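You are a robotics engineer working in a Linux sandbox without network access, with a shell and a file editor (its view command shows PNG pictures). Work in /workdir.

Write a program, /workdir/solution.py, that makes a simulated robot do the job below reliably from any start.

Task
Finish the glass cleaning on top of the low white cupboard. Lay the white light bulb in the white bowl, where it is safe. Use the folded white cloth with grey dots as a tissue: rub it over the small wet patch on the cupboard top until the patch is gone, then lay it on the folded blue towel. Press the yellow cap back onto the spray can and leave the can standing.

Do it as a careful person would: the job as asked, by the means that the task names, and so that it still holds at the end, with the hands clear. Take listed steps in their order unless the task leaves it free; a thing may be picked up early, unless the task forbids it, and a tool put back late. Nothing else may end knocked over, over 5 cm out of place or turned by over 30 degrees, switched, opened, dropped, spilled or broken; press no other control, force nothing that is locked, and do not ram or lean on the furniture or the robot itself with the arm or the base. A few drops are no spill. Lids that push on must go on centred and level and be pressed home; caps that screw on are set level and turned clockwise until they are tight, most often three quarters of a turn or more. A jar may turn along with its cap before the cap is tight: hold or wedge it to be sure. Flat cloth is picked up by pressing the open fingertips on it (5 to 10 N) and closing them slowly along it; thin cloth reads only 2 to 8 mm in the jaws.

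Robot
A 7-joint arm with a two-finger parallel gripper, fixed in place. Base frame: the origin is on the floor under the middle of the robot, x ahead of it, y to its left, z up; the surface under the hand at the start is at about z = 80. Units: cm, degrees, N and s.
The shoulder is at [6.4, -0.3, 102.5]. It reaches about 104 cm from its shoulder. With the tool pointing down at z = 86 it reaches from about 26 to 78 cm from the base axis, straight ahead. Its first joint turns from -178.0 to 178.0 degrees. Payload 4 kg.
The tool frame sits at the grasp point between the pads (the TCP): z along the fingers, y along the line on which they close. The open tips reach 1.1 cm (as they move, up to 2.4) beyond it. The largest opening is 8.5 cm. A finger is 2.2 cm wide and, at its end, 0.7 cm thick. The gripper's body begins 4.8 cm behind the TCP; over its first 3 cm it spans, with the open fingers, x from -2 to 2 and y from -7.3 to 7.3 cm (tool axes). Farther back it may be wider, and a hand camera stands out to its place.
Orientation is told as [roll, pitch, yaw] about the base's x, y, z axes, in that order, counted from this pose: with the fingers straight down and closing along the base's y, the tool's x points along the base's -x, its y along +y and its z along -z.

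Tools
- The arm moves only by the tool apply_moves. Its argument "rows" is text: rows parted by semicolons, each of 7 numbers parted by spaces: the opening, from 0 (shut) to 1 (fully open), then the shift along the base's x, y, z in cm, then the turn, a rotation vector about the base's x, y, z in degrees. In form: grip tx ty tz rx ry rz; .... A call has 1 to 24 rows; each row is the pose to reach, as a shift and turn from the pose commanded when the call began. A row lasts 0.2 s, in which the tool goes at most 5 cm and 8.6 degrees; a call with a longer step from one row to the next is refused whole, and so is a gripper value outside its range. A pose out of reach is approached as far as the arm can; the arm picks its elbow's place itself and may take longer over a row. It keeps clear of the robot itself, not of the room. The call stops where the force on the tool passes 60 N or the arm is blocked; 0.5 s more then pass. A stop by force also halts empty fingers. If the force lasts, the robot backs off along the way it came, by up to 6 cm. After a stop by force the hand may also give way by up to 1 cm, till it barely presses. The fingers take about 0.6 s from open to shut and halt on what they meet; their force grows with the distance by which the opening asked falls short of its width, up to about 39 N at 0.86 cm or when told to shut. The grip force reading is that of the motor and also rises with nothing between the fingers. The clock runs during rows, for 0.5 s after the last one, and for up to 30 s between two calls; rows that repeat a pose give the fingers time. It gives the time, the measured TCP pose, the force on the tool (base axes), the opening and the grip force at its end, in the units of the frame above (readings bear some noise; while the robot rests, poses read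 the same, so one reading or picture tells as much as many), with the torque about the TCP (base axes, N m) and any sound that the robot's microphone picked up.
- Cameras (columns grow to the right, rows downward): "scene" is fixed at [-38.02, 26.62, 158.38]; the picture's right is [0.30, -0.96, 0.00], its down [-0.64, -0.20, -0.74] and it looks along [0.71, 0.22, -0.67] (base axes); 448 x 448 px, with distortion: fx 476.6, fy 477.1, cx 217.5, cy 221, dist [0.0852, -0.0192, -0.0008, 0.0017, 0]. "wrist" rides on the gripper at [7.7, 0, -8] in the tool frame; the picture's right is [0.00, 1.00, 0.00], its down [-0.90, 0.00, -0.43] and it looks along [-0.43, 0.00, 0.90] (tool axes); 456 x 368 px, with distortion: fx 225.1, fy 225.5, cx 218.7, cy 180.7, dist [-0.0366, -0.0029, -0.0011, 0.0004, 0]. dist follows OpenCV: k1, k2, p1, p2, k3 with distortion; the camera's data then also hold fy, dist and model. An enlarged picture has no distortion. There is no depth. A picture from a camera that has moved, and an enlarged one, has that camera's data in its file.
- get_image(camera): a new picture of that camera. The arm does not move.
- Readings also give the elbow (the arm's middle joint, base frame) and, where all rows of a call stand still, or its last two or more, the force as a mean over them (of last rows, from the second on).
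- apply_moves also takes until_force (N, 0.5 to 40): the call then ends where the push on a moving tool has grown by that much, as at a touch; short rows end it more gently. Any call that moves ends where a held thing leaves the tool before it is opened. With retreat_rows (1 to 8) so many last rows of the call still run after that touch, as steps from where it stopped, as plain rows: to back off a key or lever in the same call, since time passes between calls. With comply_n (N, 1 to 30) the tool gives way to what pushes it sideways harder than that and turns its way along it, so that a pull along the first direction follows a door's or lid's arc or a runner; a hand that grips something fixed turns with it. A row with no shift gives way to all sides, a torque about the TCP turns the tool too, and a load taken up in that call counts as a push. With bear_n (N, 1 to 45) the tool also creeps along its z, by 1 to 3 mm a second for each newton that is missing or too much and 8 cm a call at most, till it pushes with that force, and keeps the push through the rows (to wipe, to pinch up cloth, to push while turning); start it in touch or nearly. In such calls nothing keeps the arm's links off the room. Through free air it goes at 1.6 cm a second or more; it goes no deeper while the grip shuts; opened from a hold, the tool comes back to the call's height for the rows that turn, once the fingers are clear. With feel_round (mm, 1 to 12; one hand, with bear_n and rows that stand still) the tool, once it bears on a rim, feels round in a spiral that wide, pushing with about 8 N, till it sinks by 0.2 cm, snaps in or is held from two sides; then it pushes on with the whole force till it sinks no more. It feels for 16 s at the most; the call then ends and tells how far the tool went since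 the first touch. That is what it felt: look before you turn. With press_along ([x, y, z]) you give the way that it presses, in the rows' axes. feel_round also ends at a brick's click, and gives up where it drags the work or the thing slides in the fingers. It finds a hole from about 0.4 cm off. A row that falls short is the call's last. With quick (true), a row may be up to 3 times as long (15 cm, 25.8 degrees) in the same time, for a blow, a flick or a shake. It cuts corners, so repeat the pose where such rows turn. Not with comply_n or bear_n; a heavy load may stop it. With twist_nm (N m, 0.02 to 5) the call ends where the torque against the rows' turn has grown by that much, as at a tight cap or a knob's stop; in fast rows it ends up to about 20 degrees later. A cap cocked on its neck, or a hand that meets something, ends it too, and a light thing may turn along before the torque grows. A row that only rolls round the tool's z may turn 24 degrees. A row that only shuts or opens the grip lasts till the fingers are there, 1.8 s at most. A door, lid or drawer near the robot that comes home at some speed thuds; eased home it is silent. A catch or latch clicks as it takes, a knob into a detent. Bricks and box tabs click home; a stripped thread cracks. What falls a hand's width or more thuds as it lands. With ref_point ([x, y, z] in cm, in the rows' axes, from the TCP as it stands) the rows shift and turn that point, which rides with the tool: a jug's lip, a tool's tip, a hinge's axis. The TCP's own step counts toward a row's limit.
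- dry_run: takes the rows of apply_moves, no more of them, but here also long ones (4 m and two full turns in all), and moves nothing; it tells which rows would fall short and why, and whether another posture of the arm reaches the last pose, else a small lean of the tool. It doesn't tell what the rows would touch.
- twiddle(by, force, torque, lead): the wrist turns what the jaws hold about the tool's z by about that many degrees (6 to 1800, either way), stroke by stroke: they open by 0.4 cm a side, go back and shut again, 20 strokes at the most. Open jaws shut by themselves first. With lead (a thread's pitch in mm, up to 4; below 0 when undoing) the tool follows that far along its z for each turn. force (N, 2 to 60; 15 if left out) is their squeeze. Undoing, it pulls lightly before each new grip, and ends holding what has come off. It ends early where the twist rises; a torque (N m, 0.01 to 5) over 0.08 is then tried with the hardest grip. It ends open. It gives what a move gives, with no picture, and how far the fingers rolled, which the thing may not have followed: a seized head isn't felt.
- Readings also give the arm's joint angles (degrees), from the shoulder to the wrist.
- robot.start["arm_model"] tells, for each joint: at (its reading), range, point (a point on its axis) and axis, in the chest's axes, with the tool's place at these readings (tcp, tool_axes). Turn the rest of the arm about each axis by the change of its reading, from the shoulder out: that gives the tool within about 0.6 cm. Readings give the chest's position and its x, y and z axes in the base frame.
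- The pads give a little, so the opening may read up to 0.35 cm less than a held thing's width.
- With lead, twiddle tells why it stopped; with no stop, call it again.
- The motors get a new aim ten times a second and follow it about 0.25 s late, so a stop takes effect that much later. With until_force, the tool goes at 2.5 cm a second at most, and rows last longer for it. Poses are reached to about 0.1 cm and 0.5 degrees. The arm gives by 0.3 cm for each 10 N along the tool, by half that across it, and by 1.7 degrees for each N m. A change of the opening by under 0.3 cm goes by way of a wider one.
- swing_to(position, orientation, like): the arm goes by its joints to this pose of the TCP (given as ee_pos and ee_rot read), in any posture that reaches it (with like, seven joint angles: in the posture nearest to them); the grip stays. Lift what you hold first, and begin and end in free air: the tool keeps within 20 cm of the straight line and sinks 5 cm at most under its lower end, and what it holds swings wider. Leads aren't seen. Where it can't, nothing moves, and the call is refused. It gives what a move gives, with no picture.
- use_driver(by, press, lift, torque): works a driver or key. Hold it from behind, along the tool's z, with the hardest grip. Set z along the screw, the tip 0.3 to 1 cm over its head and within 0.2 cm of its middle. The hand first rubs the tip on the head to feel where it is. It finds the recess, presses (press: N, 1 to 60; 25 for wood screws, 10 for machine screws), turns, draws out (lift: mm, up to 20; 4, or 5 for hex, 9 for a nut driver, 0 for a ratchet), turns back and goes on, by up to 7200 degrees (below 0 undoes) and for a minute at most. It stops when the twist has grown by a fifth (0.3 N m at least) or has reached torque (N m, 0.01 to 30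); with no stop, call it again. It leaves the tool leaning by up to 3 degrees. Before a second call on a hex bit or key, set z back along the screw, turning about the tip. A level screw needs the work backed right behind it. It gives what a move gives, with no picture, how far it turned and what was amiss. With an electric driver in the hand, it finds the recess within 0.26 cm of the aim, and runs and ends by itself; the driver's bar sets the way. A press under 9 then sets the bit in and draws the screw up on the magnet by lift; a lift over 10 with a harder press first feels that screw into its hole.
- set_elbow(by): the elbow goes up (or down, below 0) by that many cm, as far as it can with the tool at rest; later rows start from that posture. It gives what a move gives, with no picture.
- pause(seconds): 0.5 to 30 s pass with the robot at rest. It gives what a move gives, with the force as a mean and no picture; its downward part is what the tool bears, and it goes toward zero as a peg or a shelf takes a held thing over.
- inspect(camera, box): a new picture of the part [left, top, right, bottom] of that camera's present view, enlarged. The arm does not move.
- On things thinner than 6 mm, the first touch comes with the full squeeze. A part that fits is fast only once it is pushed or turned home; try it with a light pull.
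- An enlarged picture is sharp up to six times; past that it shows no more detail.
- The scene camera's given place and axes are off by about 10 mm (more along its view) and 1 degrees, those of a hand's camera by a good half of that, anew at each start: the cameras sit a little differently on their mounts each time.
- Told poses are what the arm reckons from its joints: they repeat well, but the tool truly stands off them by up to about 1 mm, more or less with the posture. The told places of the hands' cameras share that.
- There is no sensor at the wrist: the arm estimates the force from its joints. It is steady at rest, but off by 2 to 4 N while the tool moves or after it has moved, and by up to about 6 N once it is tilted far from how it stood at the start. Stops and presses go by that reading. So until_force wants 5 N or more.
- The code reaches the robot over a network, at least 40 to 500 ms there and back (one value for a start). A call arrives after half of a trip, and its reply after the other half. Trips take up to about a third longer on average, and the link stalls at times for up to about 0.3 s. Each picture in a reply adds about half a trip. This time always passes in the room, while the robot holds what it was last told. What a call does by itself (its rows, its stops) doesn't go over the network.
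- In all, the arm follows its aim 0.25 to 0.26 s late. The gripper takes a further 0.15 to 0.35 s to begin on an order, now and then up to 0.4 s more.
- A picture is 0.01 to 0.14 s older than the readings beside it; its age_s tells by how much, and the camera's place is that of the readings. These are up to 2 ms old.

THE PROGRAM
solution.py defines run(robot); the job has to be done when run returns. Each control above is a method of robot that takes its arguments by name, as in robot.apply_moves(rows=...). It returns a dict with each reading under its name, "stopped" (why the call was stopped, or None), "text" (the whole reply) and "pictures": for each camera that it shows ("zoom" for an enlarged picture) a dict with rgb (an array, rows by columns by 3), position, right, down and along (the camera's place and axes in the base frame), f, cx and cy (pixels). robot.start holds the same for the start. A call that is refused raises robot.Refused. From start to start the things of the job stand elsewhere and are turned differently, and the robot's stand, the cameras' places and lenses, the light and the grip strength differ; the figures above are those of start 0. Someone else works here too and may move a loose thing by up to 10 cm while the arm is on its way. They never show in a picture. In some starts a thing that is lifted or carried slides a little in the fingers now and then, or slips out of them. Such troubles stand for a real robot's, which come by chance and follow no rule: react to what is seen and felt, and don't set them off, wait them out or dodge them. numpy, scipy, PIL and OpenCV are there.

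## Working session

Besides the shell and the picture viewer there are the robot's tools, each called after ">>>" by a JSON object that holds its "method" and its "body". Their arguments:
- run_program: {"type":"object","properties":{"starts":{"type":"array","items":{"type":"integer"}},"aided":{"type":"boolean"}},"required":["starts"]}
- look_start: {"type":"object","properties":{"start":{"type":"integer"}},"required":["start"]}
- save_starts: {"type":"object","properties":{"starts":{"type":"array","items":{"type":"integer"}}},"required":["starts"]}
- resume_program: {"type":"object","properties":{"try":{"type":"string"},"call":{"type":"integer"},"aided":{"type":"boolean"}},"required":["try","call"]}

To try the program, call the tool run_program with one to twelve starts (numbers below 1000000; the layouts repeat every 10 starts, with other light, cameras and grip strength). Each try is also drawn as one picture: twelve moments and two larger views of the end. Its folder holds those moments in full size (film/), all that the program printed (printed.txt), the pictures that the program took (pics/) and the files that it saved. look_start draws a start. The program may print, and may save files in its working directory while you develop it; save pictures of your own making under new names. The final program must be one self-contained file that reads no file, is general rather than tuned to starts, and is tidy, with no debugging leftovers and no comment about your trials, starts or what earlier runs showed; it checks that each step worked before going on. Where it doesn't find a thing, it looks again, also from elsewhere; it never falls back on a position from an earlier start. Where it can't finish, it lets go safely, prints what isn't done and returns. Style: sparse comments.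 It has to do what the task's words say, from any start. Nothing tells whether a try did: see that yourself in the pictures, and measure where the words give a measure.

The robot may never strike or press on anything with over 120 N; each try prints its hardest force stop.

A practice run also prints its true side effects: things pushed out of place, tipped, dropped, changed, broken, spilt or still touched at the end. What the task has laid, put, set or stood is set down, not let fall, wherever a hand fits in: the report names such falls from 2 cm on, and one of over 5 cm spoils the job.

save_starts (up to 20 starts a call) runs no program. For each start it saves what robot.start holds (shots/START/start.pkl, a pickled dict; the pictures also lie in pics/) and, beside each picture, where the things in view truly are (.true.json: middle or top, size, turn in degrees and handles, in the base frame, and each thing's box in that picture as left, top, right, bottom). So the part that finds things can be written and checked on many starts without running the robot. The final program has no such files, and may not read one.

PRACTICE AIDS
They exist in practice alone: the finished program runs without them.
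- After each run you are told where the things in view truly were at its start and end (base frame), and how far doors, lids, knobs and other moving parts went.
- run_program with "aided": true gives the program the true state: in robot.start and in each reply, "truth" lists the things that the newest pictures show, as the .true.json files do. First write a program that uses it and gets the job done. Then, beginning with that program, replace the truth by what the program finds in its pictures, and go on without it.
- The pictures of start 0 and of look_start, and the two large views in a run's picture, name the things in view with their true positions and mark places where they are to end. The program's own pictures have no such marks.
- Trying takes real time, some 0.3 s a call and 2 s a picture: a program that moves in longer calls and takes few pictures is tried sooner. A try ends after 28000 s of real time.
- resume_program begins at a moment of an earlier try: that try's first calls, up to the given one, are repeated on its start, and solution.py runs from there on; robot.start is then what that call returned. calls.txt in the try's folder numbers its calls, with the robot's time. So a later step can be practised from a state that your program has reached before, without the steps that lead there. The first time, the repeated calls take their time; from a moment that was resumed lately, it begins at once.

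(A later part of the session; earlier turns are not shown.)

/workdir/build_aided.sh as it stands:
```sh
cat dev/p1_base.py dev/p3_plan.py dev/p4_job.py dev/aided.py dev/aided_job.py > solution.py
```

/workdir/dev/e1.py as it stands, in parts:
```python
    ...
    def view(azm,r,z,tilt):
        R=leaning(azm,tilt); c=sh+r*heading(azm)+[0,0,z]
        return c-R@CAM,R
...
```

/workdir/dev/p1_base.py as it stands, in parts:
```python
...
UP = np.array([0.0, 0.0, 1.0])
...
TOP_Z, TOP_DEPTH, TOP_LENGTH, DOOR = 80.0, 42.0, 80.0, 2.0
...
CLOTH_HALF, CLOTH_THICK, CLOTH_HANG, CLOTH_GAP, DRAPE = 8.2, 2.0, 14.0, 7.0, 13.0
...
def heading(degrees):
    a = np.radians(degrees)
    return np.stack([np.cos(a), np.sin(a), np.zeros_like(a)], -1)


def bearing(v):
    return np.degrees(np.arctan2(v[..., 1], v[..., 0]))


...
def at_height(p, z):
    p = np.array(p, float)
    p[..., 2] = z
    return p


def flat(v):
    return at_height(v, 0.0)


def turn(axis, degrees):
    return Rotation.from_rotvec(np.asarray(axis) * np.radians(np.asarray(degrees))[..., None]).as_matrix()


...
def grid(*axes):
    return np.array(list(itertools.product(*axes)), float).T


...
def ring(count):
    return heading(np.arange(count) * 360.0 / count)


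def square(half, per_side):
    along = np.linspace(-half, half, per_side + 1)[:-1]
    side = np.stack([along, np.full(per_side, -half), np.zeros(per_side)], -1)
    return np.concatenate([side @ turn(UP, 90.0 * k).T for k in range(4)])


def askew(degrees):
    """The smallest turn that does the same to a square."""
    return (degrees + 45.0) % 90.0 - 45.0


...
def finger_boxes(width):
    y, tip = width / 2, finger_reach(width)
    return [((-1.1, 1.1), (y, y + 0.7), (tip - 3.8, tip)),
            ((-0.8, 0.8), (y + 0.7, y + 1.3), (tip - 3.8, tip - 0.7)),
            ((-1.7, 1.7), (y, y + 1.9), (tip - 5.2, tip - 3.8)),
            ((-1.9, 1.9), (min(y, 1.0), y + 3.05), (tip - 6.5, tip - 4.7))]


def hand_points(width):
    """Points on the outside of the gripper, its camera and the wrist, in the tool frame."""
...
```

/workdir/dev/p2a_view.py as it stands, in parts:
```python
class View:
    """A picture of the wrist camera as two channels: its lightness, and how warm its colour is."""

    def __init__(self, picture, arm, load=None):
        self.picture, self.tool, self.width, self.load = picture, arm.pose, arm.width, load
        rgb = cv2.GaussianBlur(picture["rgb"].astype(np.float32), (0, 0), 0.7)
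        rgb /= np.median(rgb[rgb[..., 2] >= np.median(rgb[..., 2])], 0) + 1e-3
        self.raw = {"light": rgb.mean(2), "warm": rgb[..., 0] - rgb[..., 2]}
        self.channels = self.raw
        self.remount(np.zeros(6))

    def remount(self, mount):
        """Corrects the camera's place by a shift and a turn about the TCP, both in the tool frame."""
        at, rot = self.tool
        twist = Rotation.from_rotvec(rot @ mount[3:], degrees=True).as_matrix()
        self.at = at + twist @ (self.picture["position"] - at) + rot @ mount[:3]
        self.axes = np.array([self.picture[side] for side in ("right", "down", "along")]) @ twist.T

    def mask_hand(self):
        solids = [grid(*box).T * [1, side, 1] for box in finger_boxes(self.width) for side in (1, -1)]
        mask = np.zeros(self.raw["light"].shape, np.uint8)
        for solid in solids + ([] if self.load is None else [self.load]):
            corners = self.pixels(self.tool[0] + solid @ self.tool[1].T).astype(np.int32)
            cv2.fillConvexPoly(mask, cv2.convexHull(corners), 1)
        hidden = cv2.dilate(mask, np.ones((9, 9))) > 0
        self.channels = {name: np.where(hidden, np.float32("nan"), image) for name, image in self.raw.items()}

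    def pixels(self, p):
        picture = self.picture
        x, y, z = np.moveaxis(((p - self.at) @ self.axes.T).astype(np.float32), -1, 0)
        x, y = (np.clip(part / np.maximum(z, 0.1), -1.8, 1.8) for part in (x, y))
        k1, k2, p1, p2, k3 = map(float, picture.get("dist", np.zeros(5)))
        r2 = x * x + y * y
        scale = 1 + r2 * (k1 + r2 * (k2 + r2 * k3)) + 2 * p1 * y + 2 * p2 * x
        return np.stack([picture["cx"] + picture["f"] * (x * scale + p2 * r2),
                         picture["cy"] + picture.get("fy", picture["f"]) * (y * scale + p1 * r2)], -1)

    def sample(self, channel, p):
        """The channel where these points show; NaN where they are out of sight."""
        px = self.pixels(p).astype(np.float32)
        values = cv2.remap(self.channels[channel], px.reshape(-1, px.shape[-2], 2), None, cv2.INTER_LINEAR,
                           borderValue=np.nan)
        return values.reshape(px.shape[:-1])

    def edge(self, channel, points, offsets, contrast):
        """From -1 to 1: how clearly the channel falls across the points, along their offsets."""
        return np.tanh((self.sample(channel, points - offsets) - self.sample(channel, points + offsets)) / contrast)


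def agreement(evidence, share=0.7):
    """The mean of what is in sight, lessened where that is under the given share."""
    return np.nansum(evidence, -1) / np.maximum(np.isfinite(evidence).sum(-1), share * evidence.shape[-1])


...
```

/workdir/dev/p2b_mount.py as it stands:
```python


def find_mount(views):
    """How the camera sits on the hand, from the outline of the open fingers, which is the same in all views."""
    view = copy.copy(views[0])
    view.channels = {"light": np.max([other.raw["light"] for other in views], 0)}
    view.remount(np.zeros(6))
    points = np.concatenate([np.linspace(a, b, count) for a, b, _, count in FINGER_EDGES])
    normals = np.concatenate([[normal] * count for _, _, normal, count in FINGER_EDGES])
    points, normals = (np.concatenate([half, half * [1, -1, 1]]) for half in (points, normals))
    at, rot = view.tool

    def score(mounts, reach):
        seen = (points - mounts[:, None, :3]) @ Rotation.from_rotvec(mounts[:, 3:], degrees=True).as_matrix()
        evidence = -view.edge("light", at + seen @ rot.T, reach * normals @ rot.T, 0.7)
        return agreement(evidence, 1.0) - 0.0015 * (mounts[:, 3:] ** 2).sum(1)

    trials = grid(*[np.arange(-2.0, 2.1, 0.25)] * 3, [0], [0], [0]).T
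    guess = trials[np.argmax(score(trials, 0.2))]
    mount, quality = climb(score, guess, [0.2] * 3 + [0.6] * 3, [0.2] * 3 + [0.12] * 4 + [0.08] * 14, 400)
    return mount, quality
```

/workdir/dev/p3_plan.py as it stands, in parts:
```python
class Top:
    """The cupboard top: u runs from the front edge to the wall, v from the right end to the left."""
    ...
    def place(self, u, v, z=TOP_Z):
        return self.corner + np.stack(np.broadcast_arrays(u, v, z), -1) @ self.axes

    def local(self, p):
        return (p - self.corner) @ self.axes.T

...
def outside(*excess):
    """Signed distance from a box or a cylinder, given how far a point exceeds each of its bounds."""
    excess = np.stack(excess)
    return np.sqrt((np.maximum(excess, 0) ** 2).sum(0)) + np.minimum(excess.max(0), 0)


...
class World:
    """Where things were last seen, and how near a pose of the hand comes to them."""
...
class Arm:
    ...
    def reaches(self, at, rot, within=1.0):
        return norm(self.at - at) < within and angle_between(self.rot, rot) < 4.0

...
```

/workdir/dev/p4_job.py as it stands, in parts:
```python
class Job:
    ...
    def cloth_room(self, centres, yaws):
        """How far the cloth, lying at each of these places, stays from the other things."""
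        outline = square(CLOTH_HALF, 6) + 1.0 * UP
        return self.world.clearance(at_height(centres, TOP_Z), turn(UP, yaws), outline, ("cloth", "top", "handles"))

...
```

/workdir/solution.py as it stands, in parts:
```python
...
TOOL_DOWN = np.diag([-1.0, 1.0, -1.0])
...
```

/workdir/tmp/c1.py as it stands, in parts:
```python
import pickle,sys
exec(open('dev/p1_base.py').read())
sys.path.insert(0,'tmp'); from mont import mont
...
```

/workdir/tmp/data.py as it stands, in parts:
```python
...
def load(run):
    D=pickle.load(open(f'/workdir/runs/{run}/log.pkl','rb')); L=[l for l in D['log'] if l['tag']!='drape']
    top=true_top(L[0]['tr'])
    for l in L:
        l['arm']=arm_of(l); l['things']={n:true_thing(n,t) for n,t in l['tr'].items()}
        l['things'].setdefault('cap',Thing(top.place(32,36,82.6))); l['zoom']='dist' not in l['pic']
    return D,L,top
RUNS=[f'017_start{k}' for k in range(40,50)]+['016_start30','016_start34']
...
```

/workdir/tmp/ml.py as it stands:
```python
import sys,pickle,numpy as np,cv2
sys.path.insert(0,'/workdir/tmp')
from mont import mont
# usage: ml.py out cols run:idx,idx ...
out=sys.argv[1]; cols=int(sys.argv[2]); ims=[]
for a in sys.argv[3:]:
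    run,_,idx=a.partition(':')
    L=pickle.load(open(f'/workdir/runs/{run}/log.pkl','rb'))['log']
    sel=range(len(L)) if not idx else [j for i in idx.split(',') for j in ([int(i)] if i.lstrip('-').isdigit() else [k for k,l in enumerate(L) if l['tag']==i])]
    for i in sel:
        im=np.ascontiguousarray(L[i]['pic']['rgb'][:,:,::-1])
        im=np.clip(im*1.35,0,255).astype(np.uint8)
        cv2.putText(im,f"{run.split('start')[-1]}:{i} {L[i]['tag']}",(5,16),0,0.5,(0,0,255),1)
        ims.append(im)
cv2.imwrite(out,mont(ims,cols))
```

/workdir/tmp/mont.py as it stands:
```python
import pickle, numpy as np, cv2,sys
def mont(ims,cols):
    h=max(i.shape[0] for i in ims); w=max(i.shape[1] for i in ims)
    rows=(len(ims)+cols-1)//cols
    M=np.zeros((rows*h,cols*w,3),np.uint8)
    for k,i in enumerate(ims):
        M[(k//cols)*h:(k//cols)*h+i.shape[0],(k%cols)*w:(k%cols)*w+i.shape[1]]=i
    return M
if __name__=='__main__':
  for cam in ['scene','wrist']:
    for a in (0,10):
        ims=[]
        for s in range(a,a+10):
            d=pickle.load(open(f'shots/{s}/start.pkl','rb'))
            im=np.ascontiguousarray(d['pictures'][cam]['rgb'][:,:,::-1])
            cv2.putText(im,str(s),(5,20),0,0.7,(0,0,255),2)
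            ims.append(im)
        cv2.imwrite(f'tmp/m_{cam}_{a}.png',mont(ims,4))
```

View /workdir/tmp/a.png

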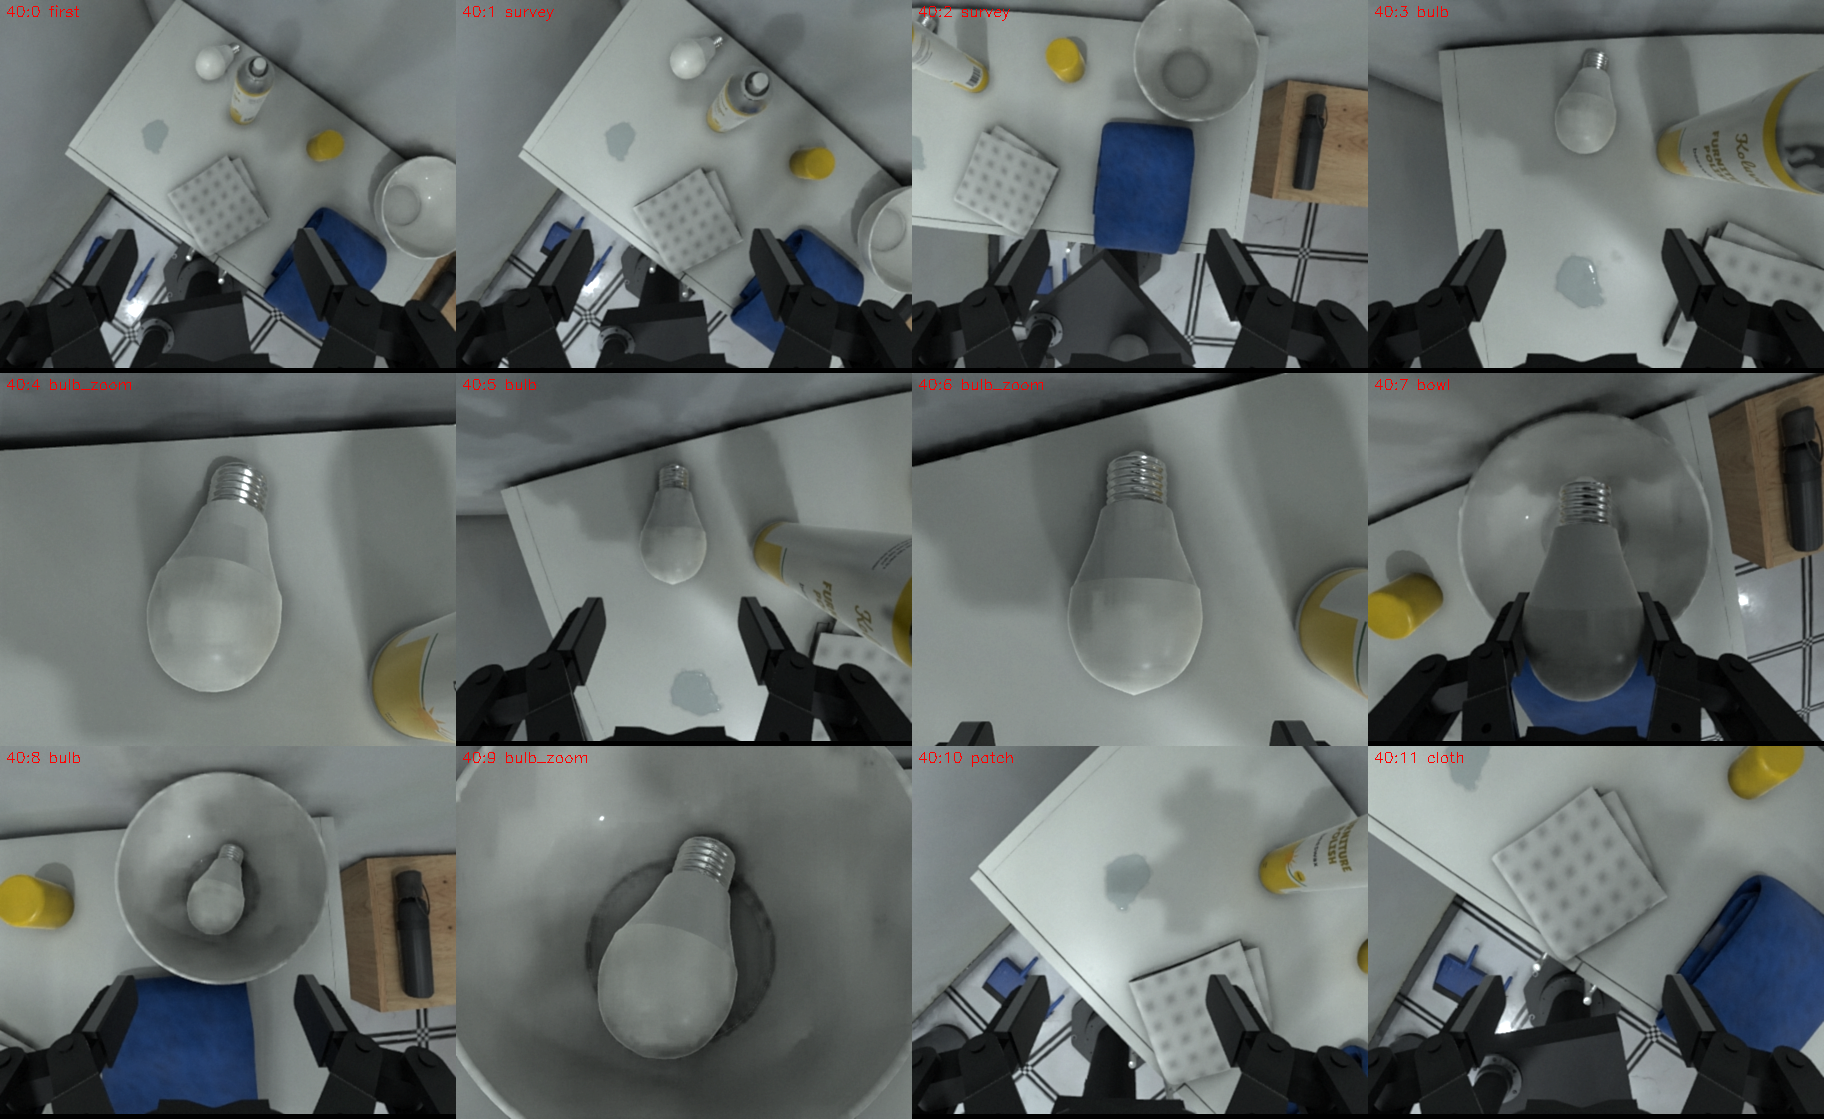

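```bash
cd /workdir && python3 tmp/ml.py tmp/a.png 4 $(for k in 40 41 42 43 44 45 46 47 48 49; do echo 017_start$k:0; done) 016_start30:0 016_start34:0; python3 tmp/ml.py tmp/b.png 4 $(for k in 41 42 43 44 45 46 47 48; do echo 017_start$k:1,2; done)
```

```text
(no output)
```

View /workdir/tmp/a.png

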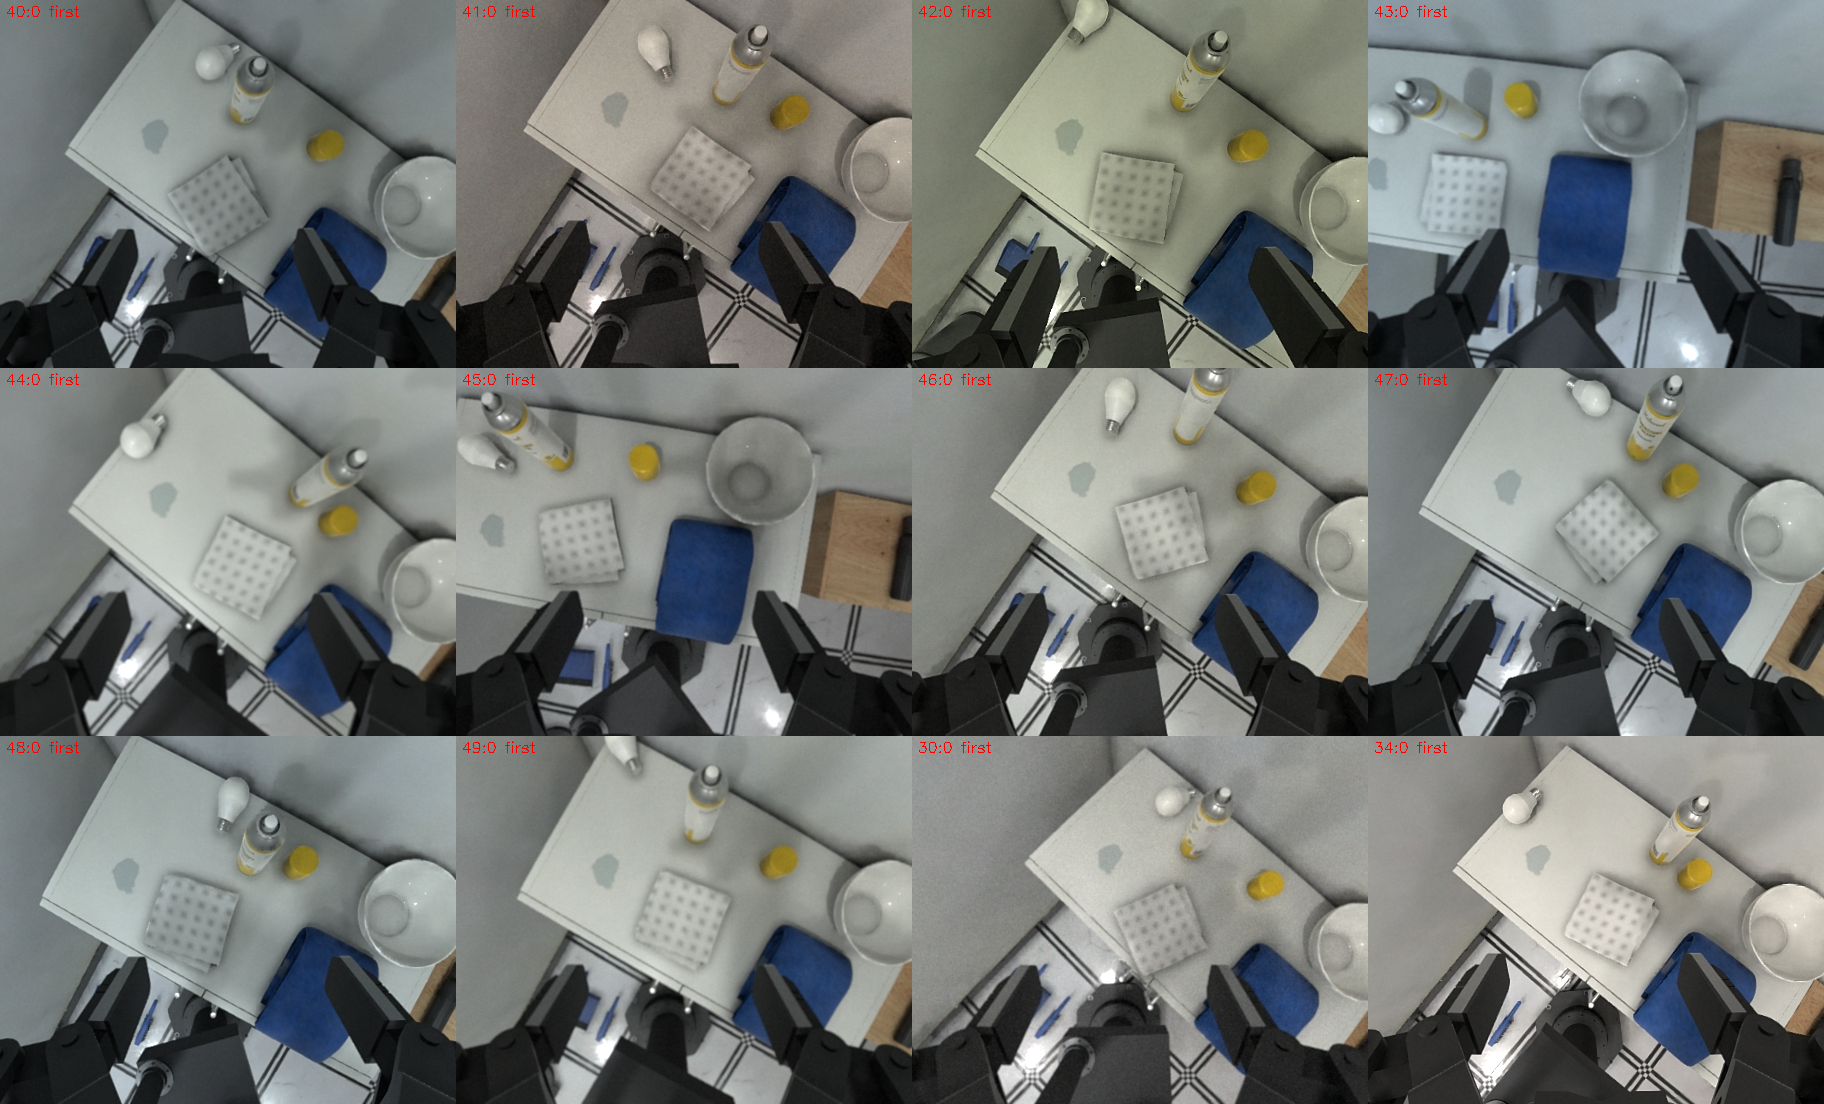

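View /workdir/tmp/b.png

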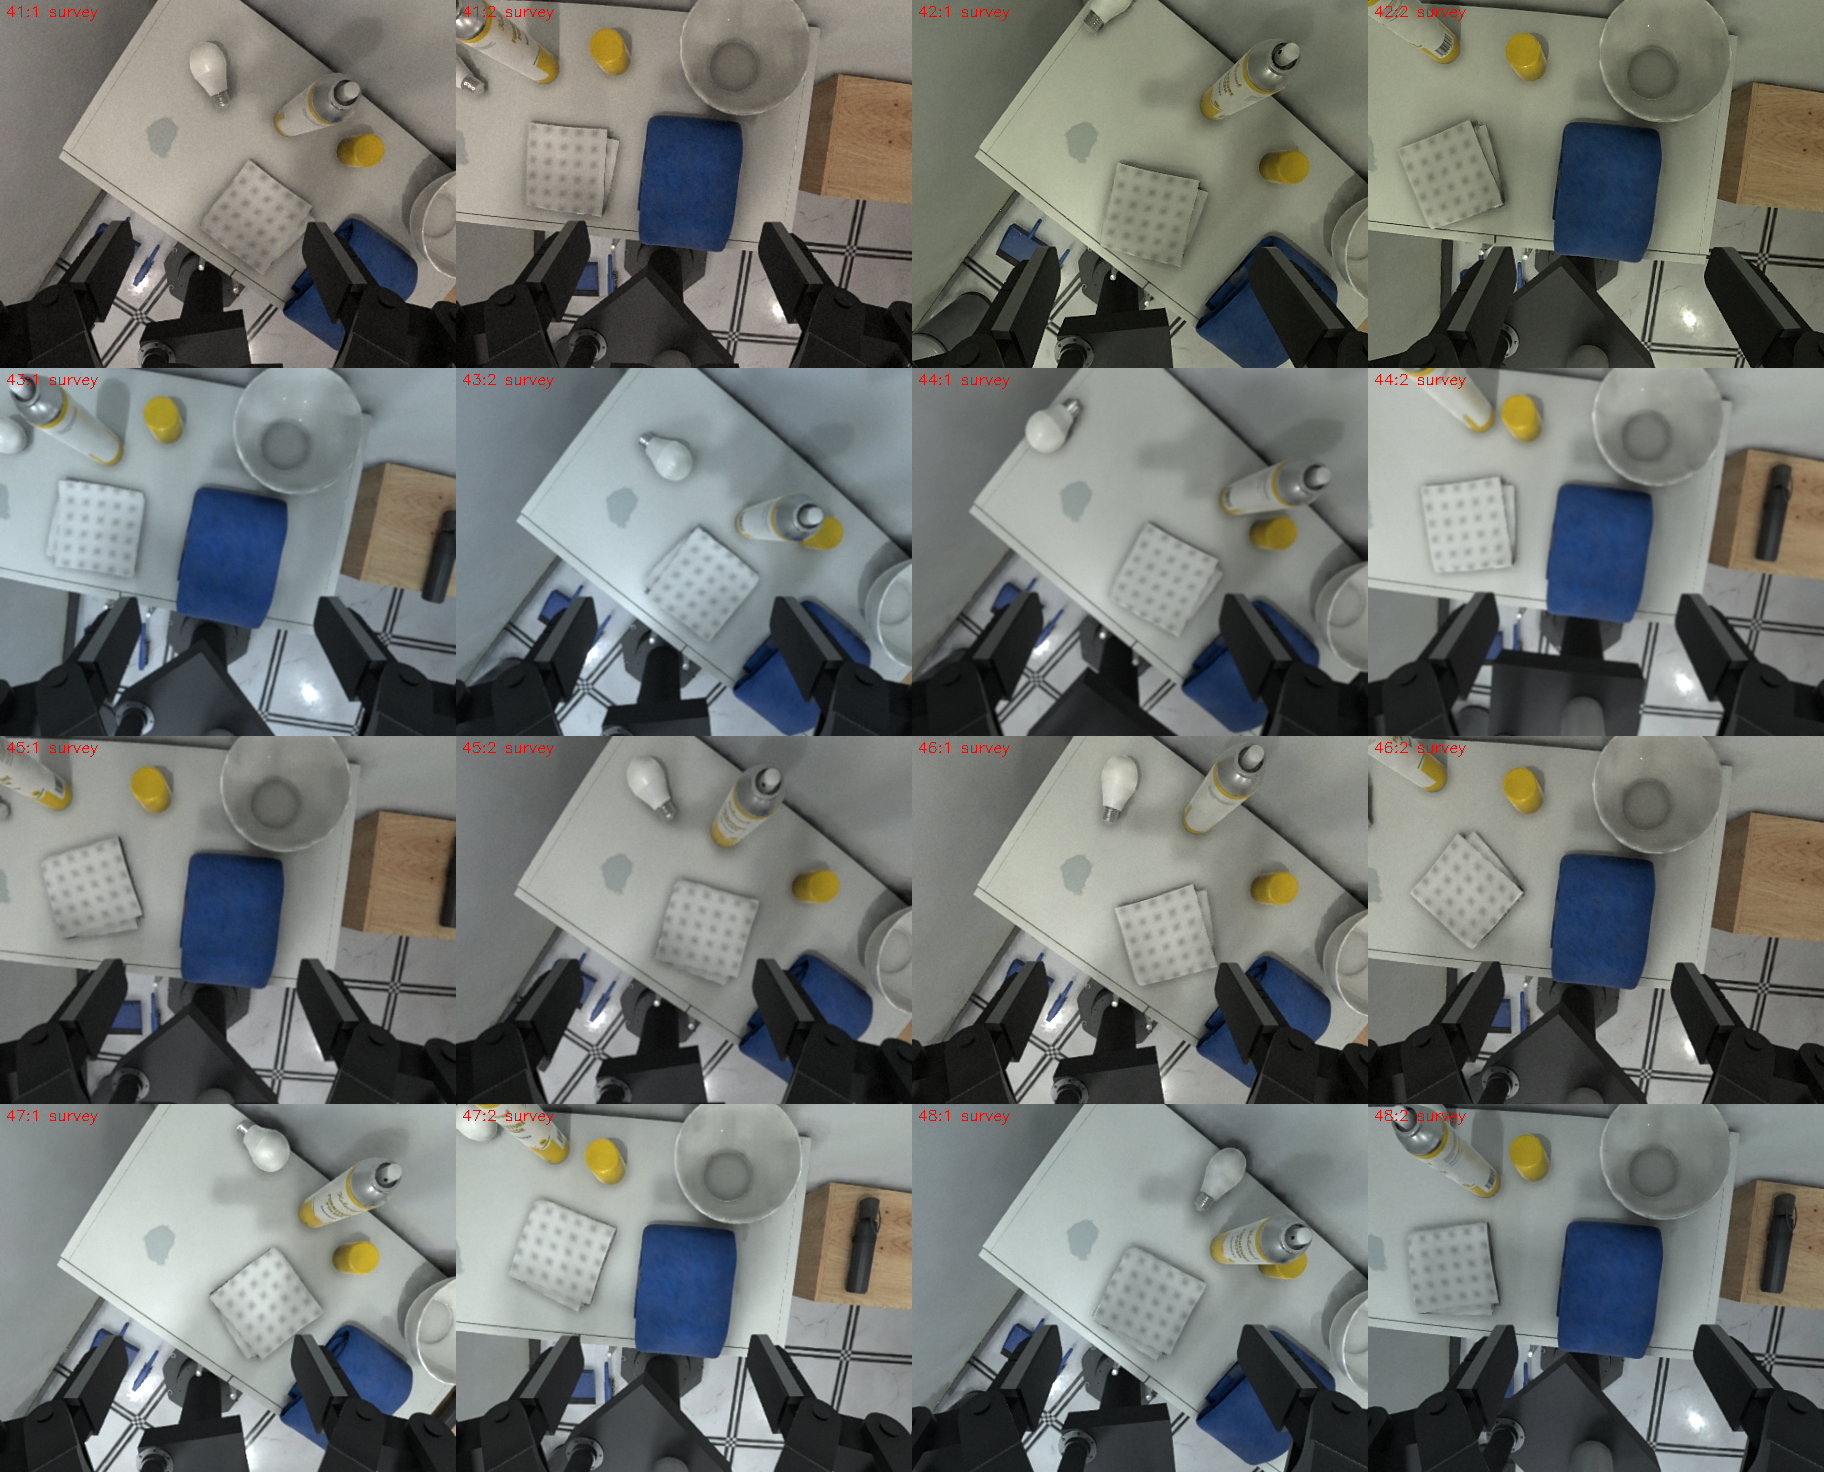

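```bash
cd /workdir && python3 - <<'E'
import re
s=open('dev/p2a_view.py').read()
s=s[:s.index('def agreement')]
s=s.replace('''    def __init__(self, picture, arm, load=None):
        self.picture, self.tool, self.width, self.load = picture, arm.pose, arm.width, load
''','''    def __init__(self, picture, arm):
        self.picture, self.tool, self.width = picture, arm.pose, arm.width
''')
a=s.index('    def mask_hand'); b=s.index('    def pixels')
s=s[:a]+'''    def hide(self, solid):
        """Takes what lies within the outline of these points out of sight."""
        mask = np.zeros(self.raw["light"].shape, np.uint8)
        cv2.fillConvexPoly(mask, cv2.convexHull(self.pixels(solid).astype(np.int32)), 1)
        hidden = cv2.dilate(mask, np.ones((7, 7))) > 0
        self.channels = {name: np.where(hidden, np.float32("nan"), image) for name, image in self.channels.items()}

    def hide_fingers(self):
        for box, side in itertools.product(finger_boxes(self.width), (1, -1)):
            self.hide(self.tool[0] + (grid(*box).T * [1, side, 1]) @ self.tool[1].T)

'''+s[b:]
a=s.index('    def edge')
s=s[:a]+'''    def exceeds(self, channel, points, others, contrast):
        """From -1 to 1: how clearly the channel is higher at the points than at the others."""
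        return np.tanh((self.sample(channel, points) - self.sample(channel, others)) / contrast)

    def edge(self, channel, points, offsets, contrast):
        return self.exceeds(channel, points - offsets, points + offsets, contrast)


def agreement(evidence, share=0.7):
    """The mean of what is in sight, lessened where that is under the given share."""
    return np.nansum(evidence, -1) / np.maximum(np.isfinite(evidence).sum(-1), share * evidence.shape[-1])


def best_of(score, trials, reach, count=1):
    scores = [score(part, reach) for part in np.array_split(trials, len(trials) // 2000 + 1)]
    return trials[np.argsort(-np.concatenate(scores))[:count]]


def climb(score, guess, spread, reaches, count=100):
    """Raises score(trials, reach) by drawing trials round the best ones, looking ever closer at the edges."""
    rng = np.random.default_rng(0)
    mean, shape = np.array(guess, float), np.diag(np.square(spread))
    for reach in reaches:
        best = best_of(score, np.vstack([mean, rng.multivariate_normal(mean, shape, count)]), reach, count // 8)
        shape = 0.3 * shape + 0.7 * (best - mean).T @ (best - mean) / len(best)
        mean = best.mean(0)
    return mean, score(mean[None], reaches[-1])[0]
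'''
open('dev/p2a_view.py','w').write(s)
s=open('dev/p2b_mount.py').read()
s=s.replace('''    trials = grid(*[np.arange(-2.0, 2.1, 0.25)] * 3, [0], [0], [0]).T
    guess = trials[np.argmax(score(trials, 0.2))]
    mount, quality = climb(score, guess, [0.2] * 3 + [0.6] * 3, [0.2] * 3 + [0.12] * 4 + [0.08] * 14, 400)
    return mount, quality
''','''    guess, = best_of(score, grid(*[np.arange(-2.0, 2.1, 0.25)] * 3, [0], [0], [0]).T, 0.2)
    return climb(score, guess, [0.2] * 3 + [0.6] * 3, [0.2] * 3 + [0.12] * 4 + [0.08] * 14, 400)
''')
s+='''

def find_top(views, shoulder):
    """The cupboard top, from its outline, which is lighter inside. Trials are its angle and the shoulder's u and v."""
    half = np.array([TOP_DEPTH, TOP_LENGTH, 0.0]) / 2
    outline, normals = rectangle(half, 14)

    def score(trials, reach):
        axes = np.swapaxes(turn(UP, trials[:, 0]), 1, 2)
        points = at_height(shoulder + (outline + half - np.pad(trials[:, None, 1:], [(0, 0), (0, 0), (0, 1)])) @ axes, TOP_Z)
        return agreement(np.hstack([view.edge("light", points, reach * normals @ axes, 0.15) for view in views]), 0.5)

    ahead = bearing(flat(views[0].at - shoulder))
    trials = grid(ahead + np.arange(-75.0, 76.0, 3.0), np.arange(-45.0, -8.0, 1.5), np.arange(0.0, 81.0, 2.0)).T
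    fits = [climb(score, guess, [1.5, 1.0, 1.5], [1.2] * 3 + [0.8] * 3 + [0.5] * 6) for guess in best_of(score, trials, 1.5, 6)]
    (turned, u, v), quality = max(fits, key=lambda fit: fit[1])
    return Top(shoulder - u * heading(turned) - v * heading(turned + 90.0), turned), quality
'''
open('dev/p2b_mount.py','w').write(s)
s=open('dev/p1_base.py').read()
a=s.index('def square'); b=s.index('def askew')
s=s[:a]+'''def rectangle(half, per_side):
    """Points along the sides of a rectangle, and their outward normals."""
    normals = np.repeat(ring(4), per_side, 0)
    along = np.tile(np.linspace(-1.0, 1.0, per_side), 4)[:, None] * np.cross(UP, normals)
    return (normals + along) * [half[0], half[1], 0.0], normals


'''+s[b:]
open('dev/p1_base.py','w').write(s)
s=open('dev/p4_job.py').read()
s=s.replace("square(CLOTH_HALF, 6) + 1.0 * UP","rectangle([CLOTH_HALF] * 2, 7)[0] + 1.0 * UP")
open('dev/p4_job.py','w').write(s)
E
cat > tmp/d1.py <<'E'
PARTS=['p1_base','p2a_view','p2b_mount','p3_plan']; exec(open('tmp/data.py').read())
mounts=pickle.load(open('tmp/mounts3.pkl','rb'))
for run in RUNS:
    D,L,top=load(run); W=World(D['start']); V=[View(l['pic'],l['arm']) for l in L[:3]]
    t=time.time()
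    m1,q1=find_mount(V[:1]); V[0].remount(m1); V[0].hide_fingers()
    a,qa=find_top(V[:1],W.shoulder); t1=time.time()-t
    V=[View(l['pic'],l['arm']) for l in L[:3]]
    m,q=find_mount(V)
    for v in V: v.remount(m); v.hide_fingers()
    b,qb=find_top(V,W.shoulder)
    print(run,'sh',top.local(W.shoulder)[:2],'%.1f'%((top.angle+180)%360-180),'| mount1',m1-m,'%.2f %.2f'%(q1,q),'| first',top.local(a.place(21,40))[:2]-[21,40],'%.2f q %.2f'%(askew(a.angle-top.angle),qa),'all',top.local(b.place(21,40))[:2]-[21,40],'%.2f q %.2f'%(askew(b.angle-top.angle),qb),'t %.1f %.1f'%(t1,time.time()-t))
E
python3 tmp/d1.py
```

```text
017_start40 sh [-28.3   19.41] 45.0 | mount1 [-0.06  0.08 -0.    0.49 -1.37  1.46] 0.44 0.73 | first [-2.59 -0.09] -1.49 q 0.90 all [-1.06  0.04] -0.23 q 0.86 t 0.6 1.9
017_start41 sh [-33.87  19.2 ] 45.0 | mount1 [ 0.61  0.54 -0.99  0.35  1.53  0.98] 0.29 0.73 | first [1.84 1.79] -0.65 q 0.69 all [-0.78 -0.28] 0.40 q 0.74 t 0.6 1.9
017_start42 sh [-28.41  19.29] 45.0 | mount1 [-0.   -0.04  0.07 -0.35  0.53 -0.97] 0.54 0.77 | first [0.54 0.5 ] 1.03 q 0.81 all [-0.24  0.47] -0.17 q 0.75 t 0.5 1.5
017_start43 sh [-33.34  14.34] 45.0 | mount1 [-0.01 -0.    0.01 -0.14 -0.39 -0.09] 0.54 0.68 | first [-1.83  0.26] 0.39 q 0.61 all [-1.42 -0.29] -0.51 q 0.67 t 0.7 2.1
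017_start44 sh [-26.52  18.75] 0.0 | mount1 [-0.02  0.06 -0.11  0.13 -0.42  1.22] 0.39 0.64 | first [-1.68 -0.16] -1.52 q 0.86 all [-0.91 -0.06] -0.16 q 0.78 t 0.6 1.8
017_start45 sh [-33.88  19.21] 45.0 | mount1 [0.01 0.   0.01 0.06 0.16 0.05] 0.58 0.69 | first [-1.05  0.3 ] -0.26 q 0.62 all [-1.16 -0.17] -0.37 q 0.73 t 0.6 1.9
017_start46 sh [-33.58  19.25] 45.0 | mount1 [ 0.72  0.33 -0.8  -0.48 -0.68 -1.34] 0.28 0.74 | first [-0.18 -0.7 ] 0.70 q 0.61 all [-1.04 -0.2 ] -0.34 q 0.78 t 0.5 1.5
017_start47 sh [-33.49  19.31] 45.0 | mount1 [ 0.02 -0.01  0.01  0.19  0.4  -0.23] 0.38 0.73 | first [-0.21  0.23] 0.53 q 0.72 all [-0.95 -0.2 ] -0.22 q 0.75 t 0.6 1.7
017_start48 sh [-28.65  19.21] 45.0 | mount1 [ 0.02 -0.01  0.03 -0.42  1.05 -0.6 ] 0.54 0.76 | first [ 0.28 -0.78] 1.03 q 0.75 all [-0.86 -0.74] 0.12 q 0.78 t 0.5 1.5
017_start49 sh [-32.44  23.69] 0.0 | mount1 [-0.   -0.05  0.07  0.16  0.28 -0.71] 0.33 0.65 | first [-0.58 -0.3 ] 0.63 q 0.89 all [-0.92 -0.44] -0.17 q 0.84 t 0.5 1.6
016_start30 sh [-28.29  19.42] 45.0 | mount1 [ 0.01 -0.02  0.02 -0.07 -0.06 -0.3 ] 0.45 0.71 | first [-0.75 -0.22] 0.41 q 0.87 all [-1.01 -0.07] -0.18 q 0.84 t 0.5 1.5
016_start34 sh [-26.99  18.46] 0.0 | mount1 [-0.   -0.02  0.05 -0.22  0.12 -0.48] 0.44 0.74 | first [-0.2  -0.41] 0.80 q 0.78 all [-0.87 -0.23] -0.07 q 0.76 t 0.5 1.6
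```

```bash
cd /workdir && grep -n "DOOR" dev/p*.py && cat dev/p2b_mount.py && cat > tmp/d2.py <<'E'
PARTS=['p1_base','p2a_view','p2b_mount','p3_plan']; exec(open('tmp/data.py').read())
mounts=pickle.load(open('tmp/mounts3.pkl','rb'))
s=np.arange(-4,3.1,0.5); print('offset ',s)
for nm,f in (('front',lambda t:t.place(s[:,None],np.linspace(58,78,20))),('back',lambda t:t.place(42-s[:,None],np.linspace(58,78,20))),('left',lambda t:t.place(np.linspace(3,39,20),80-s[:,None])),('right',lambda t:t.place(np.linspace(3,20,20),s[:,None]))):
    acc=[]
    for run in RUNS:
        D,L,top=load(run)
        for l in L[:3]:
            v=View(l['pic'],l['arm']); v.remount(mounts[run]); v.hide_fingers(); acc.append(v.sample('light',f(top)))
    print('%-7s'%nm,np.nanmedian(np.concatenate(acc,1),1))
E
python3 tmp/d2.py
```

```text
dev/p1_base.py:30:TOP_Z, TOP_DEPTH, TOP_LENGTH, DOOR = 80.0, 42.0, 80.0, 2.0


def find_mount(views):
    """How the camera sits on the hand, from the outline of the open fingers, which is the same in all views."""
    view = copy.copy(views[0])
    view.channels = {"light": np.max([other.raw["light"] for other in views], 0)}
    view.remount(np.zeros(6))
    points = np.concatenate([np.linspace(a, b, count) for a, b, _, count in FINGER_EDGES])
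    normals = np.concatenate([[normal] * count for _, _, normal, count in FINGER_EDGES])
    points, normals = (np.concatenate([half, half * [1, -1, 1]]) for half in (points, normals))
    at, rot = view.tool

    def score(mounts, reach):
        seen = (points - mounts[:, None, :3]) @ Rotation.from_rotvec(mounts[:, 3:], degrees=True).as_matrix()
        evidence = -view.edge("light", at + seen @ rot.T, reach * normals @ rot.T, 0.7)
        return agreement(evidence, 1.0) - 0.0015 * (mounts[:, 3:] ** 2).sum(1)

    guess, = best_of(score, grid(*[np.arange(-2.0, 2.1, 0.25)] * 3, [0], [0], [0]).T, 0.2)
    return climb(score, guess, [0.2] * 3 + [0.6] * 3, [0.2] * 3 + [0.12] * 4 + [0.08] * 14, 400)


def find_top(views, shoulder):
    """The cupboard top, from its outline, which is lighter inside. Trials are its angle and the shoulder's u and v."""
    half = np.array([TOP_DEPTH, TOP_LENGTH, 0.0]) / 2
    outline, normals = rectangle(half, 14)

    def score(trials, reach):
        axes = np.swapaxes(turn(UP, trials[:, 0]), 1, 2)
        points = at_height(shoulder + (outline + half - np.pad(trials[:, None, 1:], [(0, 0), (0, 0), (0, 1)])) @ axes, TOP_Z)
        return agreement(np.hstack([view.edge("light", points, reach * normals @ axes, 0.15) for view in views]), 0.5)

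    ahead = bearing(flat(views[0].at - shoulder))
    trials = grid(ahead + np.arange(-75.0, 76.0, 3.0), np.arange(-45.0, -8.0, 1.5), np.arange(0.0, 81.0, 2.0)).T
    fits = [climb(score, guess, [1.5, 1.0, 1.5], [1.2] * 3 + [0.8] * 3 + [0.5] * 6) for guess in best_of(score, trials, 1.5, 6)]
    (turned, u, v), quality = max(fits, key=lambda fit: fit[1])
    return Top(shoulder - u * heading(turned) - v * heading(turned + 90.0), turned), quality
offset  [-4.  -3.5 -3.  -2.5 -2.  -1.5 -1.  -0.5  0.   0.5  1.   1.5  2.   2.5  3. ]
front   [0.79 0.79 0.79 0.79 0.79 0.8  0.97 1.23 1.23 1.17 1.04 1.22 1.24 1.24 1.24]
back    [0.9  0.89 0.87 0.84 0.81 0.77 0.71 0.63 0.53 0.51 0.89 0.99 1.01 1.02 1.02]
left    [0.66 0.66 0.65 0.65 0.64 0.64 0.64 0.67 1.01 1.13 1.13 1.1  1.12 1.13 1.13]
right   [0.68 0.59 0.55 0.55 0.65 0.63 0.65 0.8  1.05 1.13 1.12 1.08 1.09 1.1  1.09]
```

```bash
cd /workdir && python3 - <<'E'
PARTS=['p1_base','p2a_view','p2b_mount','p3_plan']; exec(open('tmp/data.py').read())
D,L,top=load(RUNS[0])
for t in D['start']['truth']: print({k:t[k] for k in t if k not in('box',)}, top.local(np.array(t.get('centre',t.get('top',[0,0,0])))))
for run in RUNS:
    D,L,top=load(run); real=Top(top.place(-0.9,0),top.angle)
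    for c in D['calls']:
        r=c['r']
        if 'ee_pos' in r and 1.2<r['gripper_width']<4.5 and r['grip_force']>15:
            at=np.array(r['ee_pos']); rot=Rotation.from_euler('xyz',r['ee_rot'],degrees=True).as_matrix()@TOOL_DOWN
            p=real.local(at+np.concatenate([hand_points(7.0),hand_points(2.0)])@rot.T)
            g=outside(-p[:,0],np.abs(p[:,1]-40)-40,p[:,2]-80)
            cl=c['tr']['cloth']
            print(run,'tcp',real.local(at),'gap %.2f'%g.min(),'force',r['wrist_force'],'cloth',real.local(np.array(cl['centre'])),'%.0f'%askew(cl['yaw']-top.angle),'fingers',real.axes@rot[:,2]); break
E
```

```text
{'name': 'light bulb', 'centre': [19.3, 75.5, 82.9], 'size': [10.5, 5.8, 5.8], 'yaw': -150.0, 'tilt': 0, 'foot_top_z': [80.0, 85.8]} [34.07 63.72 82.9 ]
{'name': 'serving bowl', 'centre': [52.5, 39.8, 84.0], 'size': [19.0, 18.7, 8.0], 'yaw': -135.0, 'tilt': 0, 'foot_top_z': [80.0, 88.0]} [32.3 15.  84. ]
{'name': 'folded cleaning cloth', 'centre': [14.8, 46.1, 81.0], 'size': [16.1, 16.8, 2.0], 'yaw': 112.0, 'tilt': 0, 'foot_top_z': [79.9, 82.1]} [10.1  46.11 81.  ]
{'name': 'folded hand towel', 'centre': [33.2, 29.0, 82.7], 'size': [23.8, 17.6, 5.5], 'yaw': -135.0, 'tilt': 0, 'foot_top_z': [79.0, 86.3]} [11.02 21.01 82.7 ]
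{'name': 'furniture polish can', 'centre': [22.7, 64.7, 89.7], 'size': [5.7, 5.7, 19.5], 'yaw': -100.0, 'tilt': 0, 'foot_top_z': [80.0, 99.5]} [28.84 53.68 89.7 ]
017_start40 tcp [-1.48 59.99 81.55] gap -0.02 force [0.2, 4.9, 4.4] cloth [ 6.05 62.94 81.3 ] -28 fingers [ 0.13  0.96 -0.23]
017_start41 tcp [ 5.47 58.34 97.51] gap 11.88 force [1.4, -2.1, 0.7] cloth [11.28 58.13 91.4 ] -29 fingers [ 0.13  0.96 -0.24]
017_start42 tcp [-1.93 59.86 81.39] gap 0.44 force [1.1, -0.6, 2.1] cloth [ 4.56 63.15 81.4 ] -21 fingers [ 0.13  0.96 -0.24]
017_start43 tcp [-1.42 60.4  81.47] gap -0.08 force [0.8, 3.2, 5.7] cloth [ 5.13 63.58 81.4 ] -26 fingers [ 0.13  0.96 -0.24]
017_start44 tcp [-1.51 63.47 81.49] gap 0.03 force [-3.3, 1.4, 0.7] cloth [ 6.3 66.5 81.4] -25 fingers [ 0.13  0.96 -0.24]
017_start45 tcp [-1.53 62.85 81.56] gap -0.03 force [-5.2, -1.3, 4.3] cloth [ 5.98 65.56 81.5 ] -27 fingers [ 0.25  0.94 -0.24]
017_start46 tcp [-1.59 61.57 81.69] gap 0.03 force [-5.1, -0.2, 6.7] cloth [ 6.82 64.29 81.4 ] -29 fingers [ 0.25  0.94 -0.23]
017_start47 tcp [-1.55 60.41 81.52] gap -0.01 force [-1.6, 3.6, 5.5] cloth [ 6.26 62.59 81.3 ] -31 fingers [ 0.25  0.94 -0.23]
017_start48 tcp [-1.52 63.75 81.44] gap 0.04 force [-4.0, -3.8, 3.2] cloth [ 5.62 66.76 81.4 ] -24 fingers [ 0.13  0.96 -0.23]
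017_start49 tcp [-1.48 63.   81.54] gap -0.03 force [0.2, 0.5, 5.0] cloth [ 5.8 66.6 81.4] -23 fingers [ 0.13  0.96 -0.24]
016_start30 tcp [-1.53 59.92 81.6 ] gap 0.06 force [0.2, -0.7, 6.1] cloth [ 6.33 62.94 81.3 ] -30 fingers [ 0.14  0.96 -0.23]
016_start34 tcp [-1.83 60.44 81.4 ] gap 0.37 force [1.2, 0.5, 2.7] cloth [ 5.  63.4 81.3] -23 fingers [ 0.14  0.96 -0.24]
```

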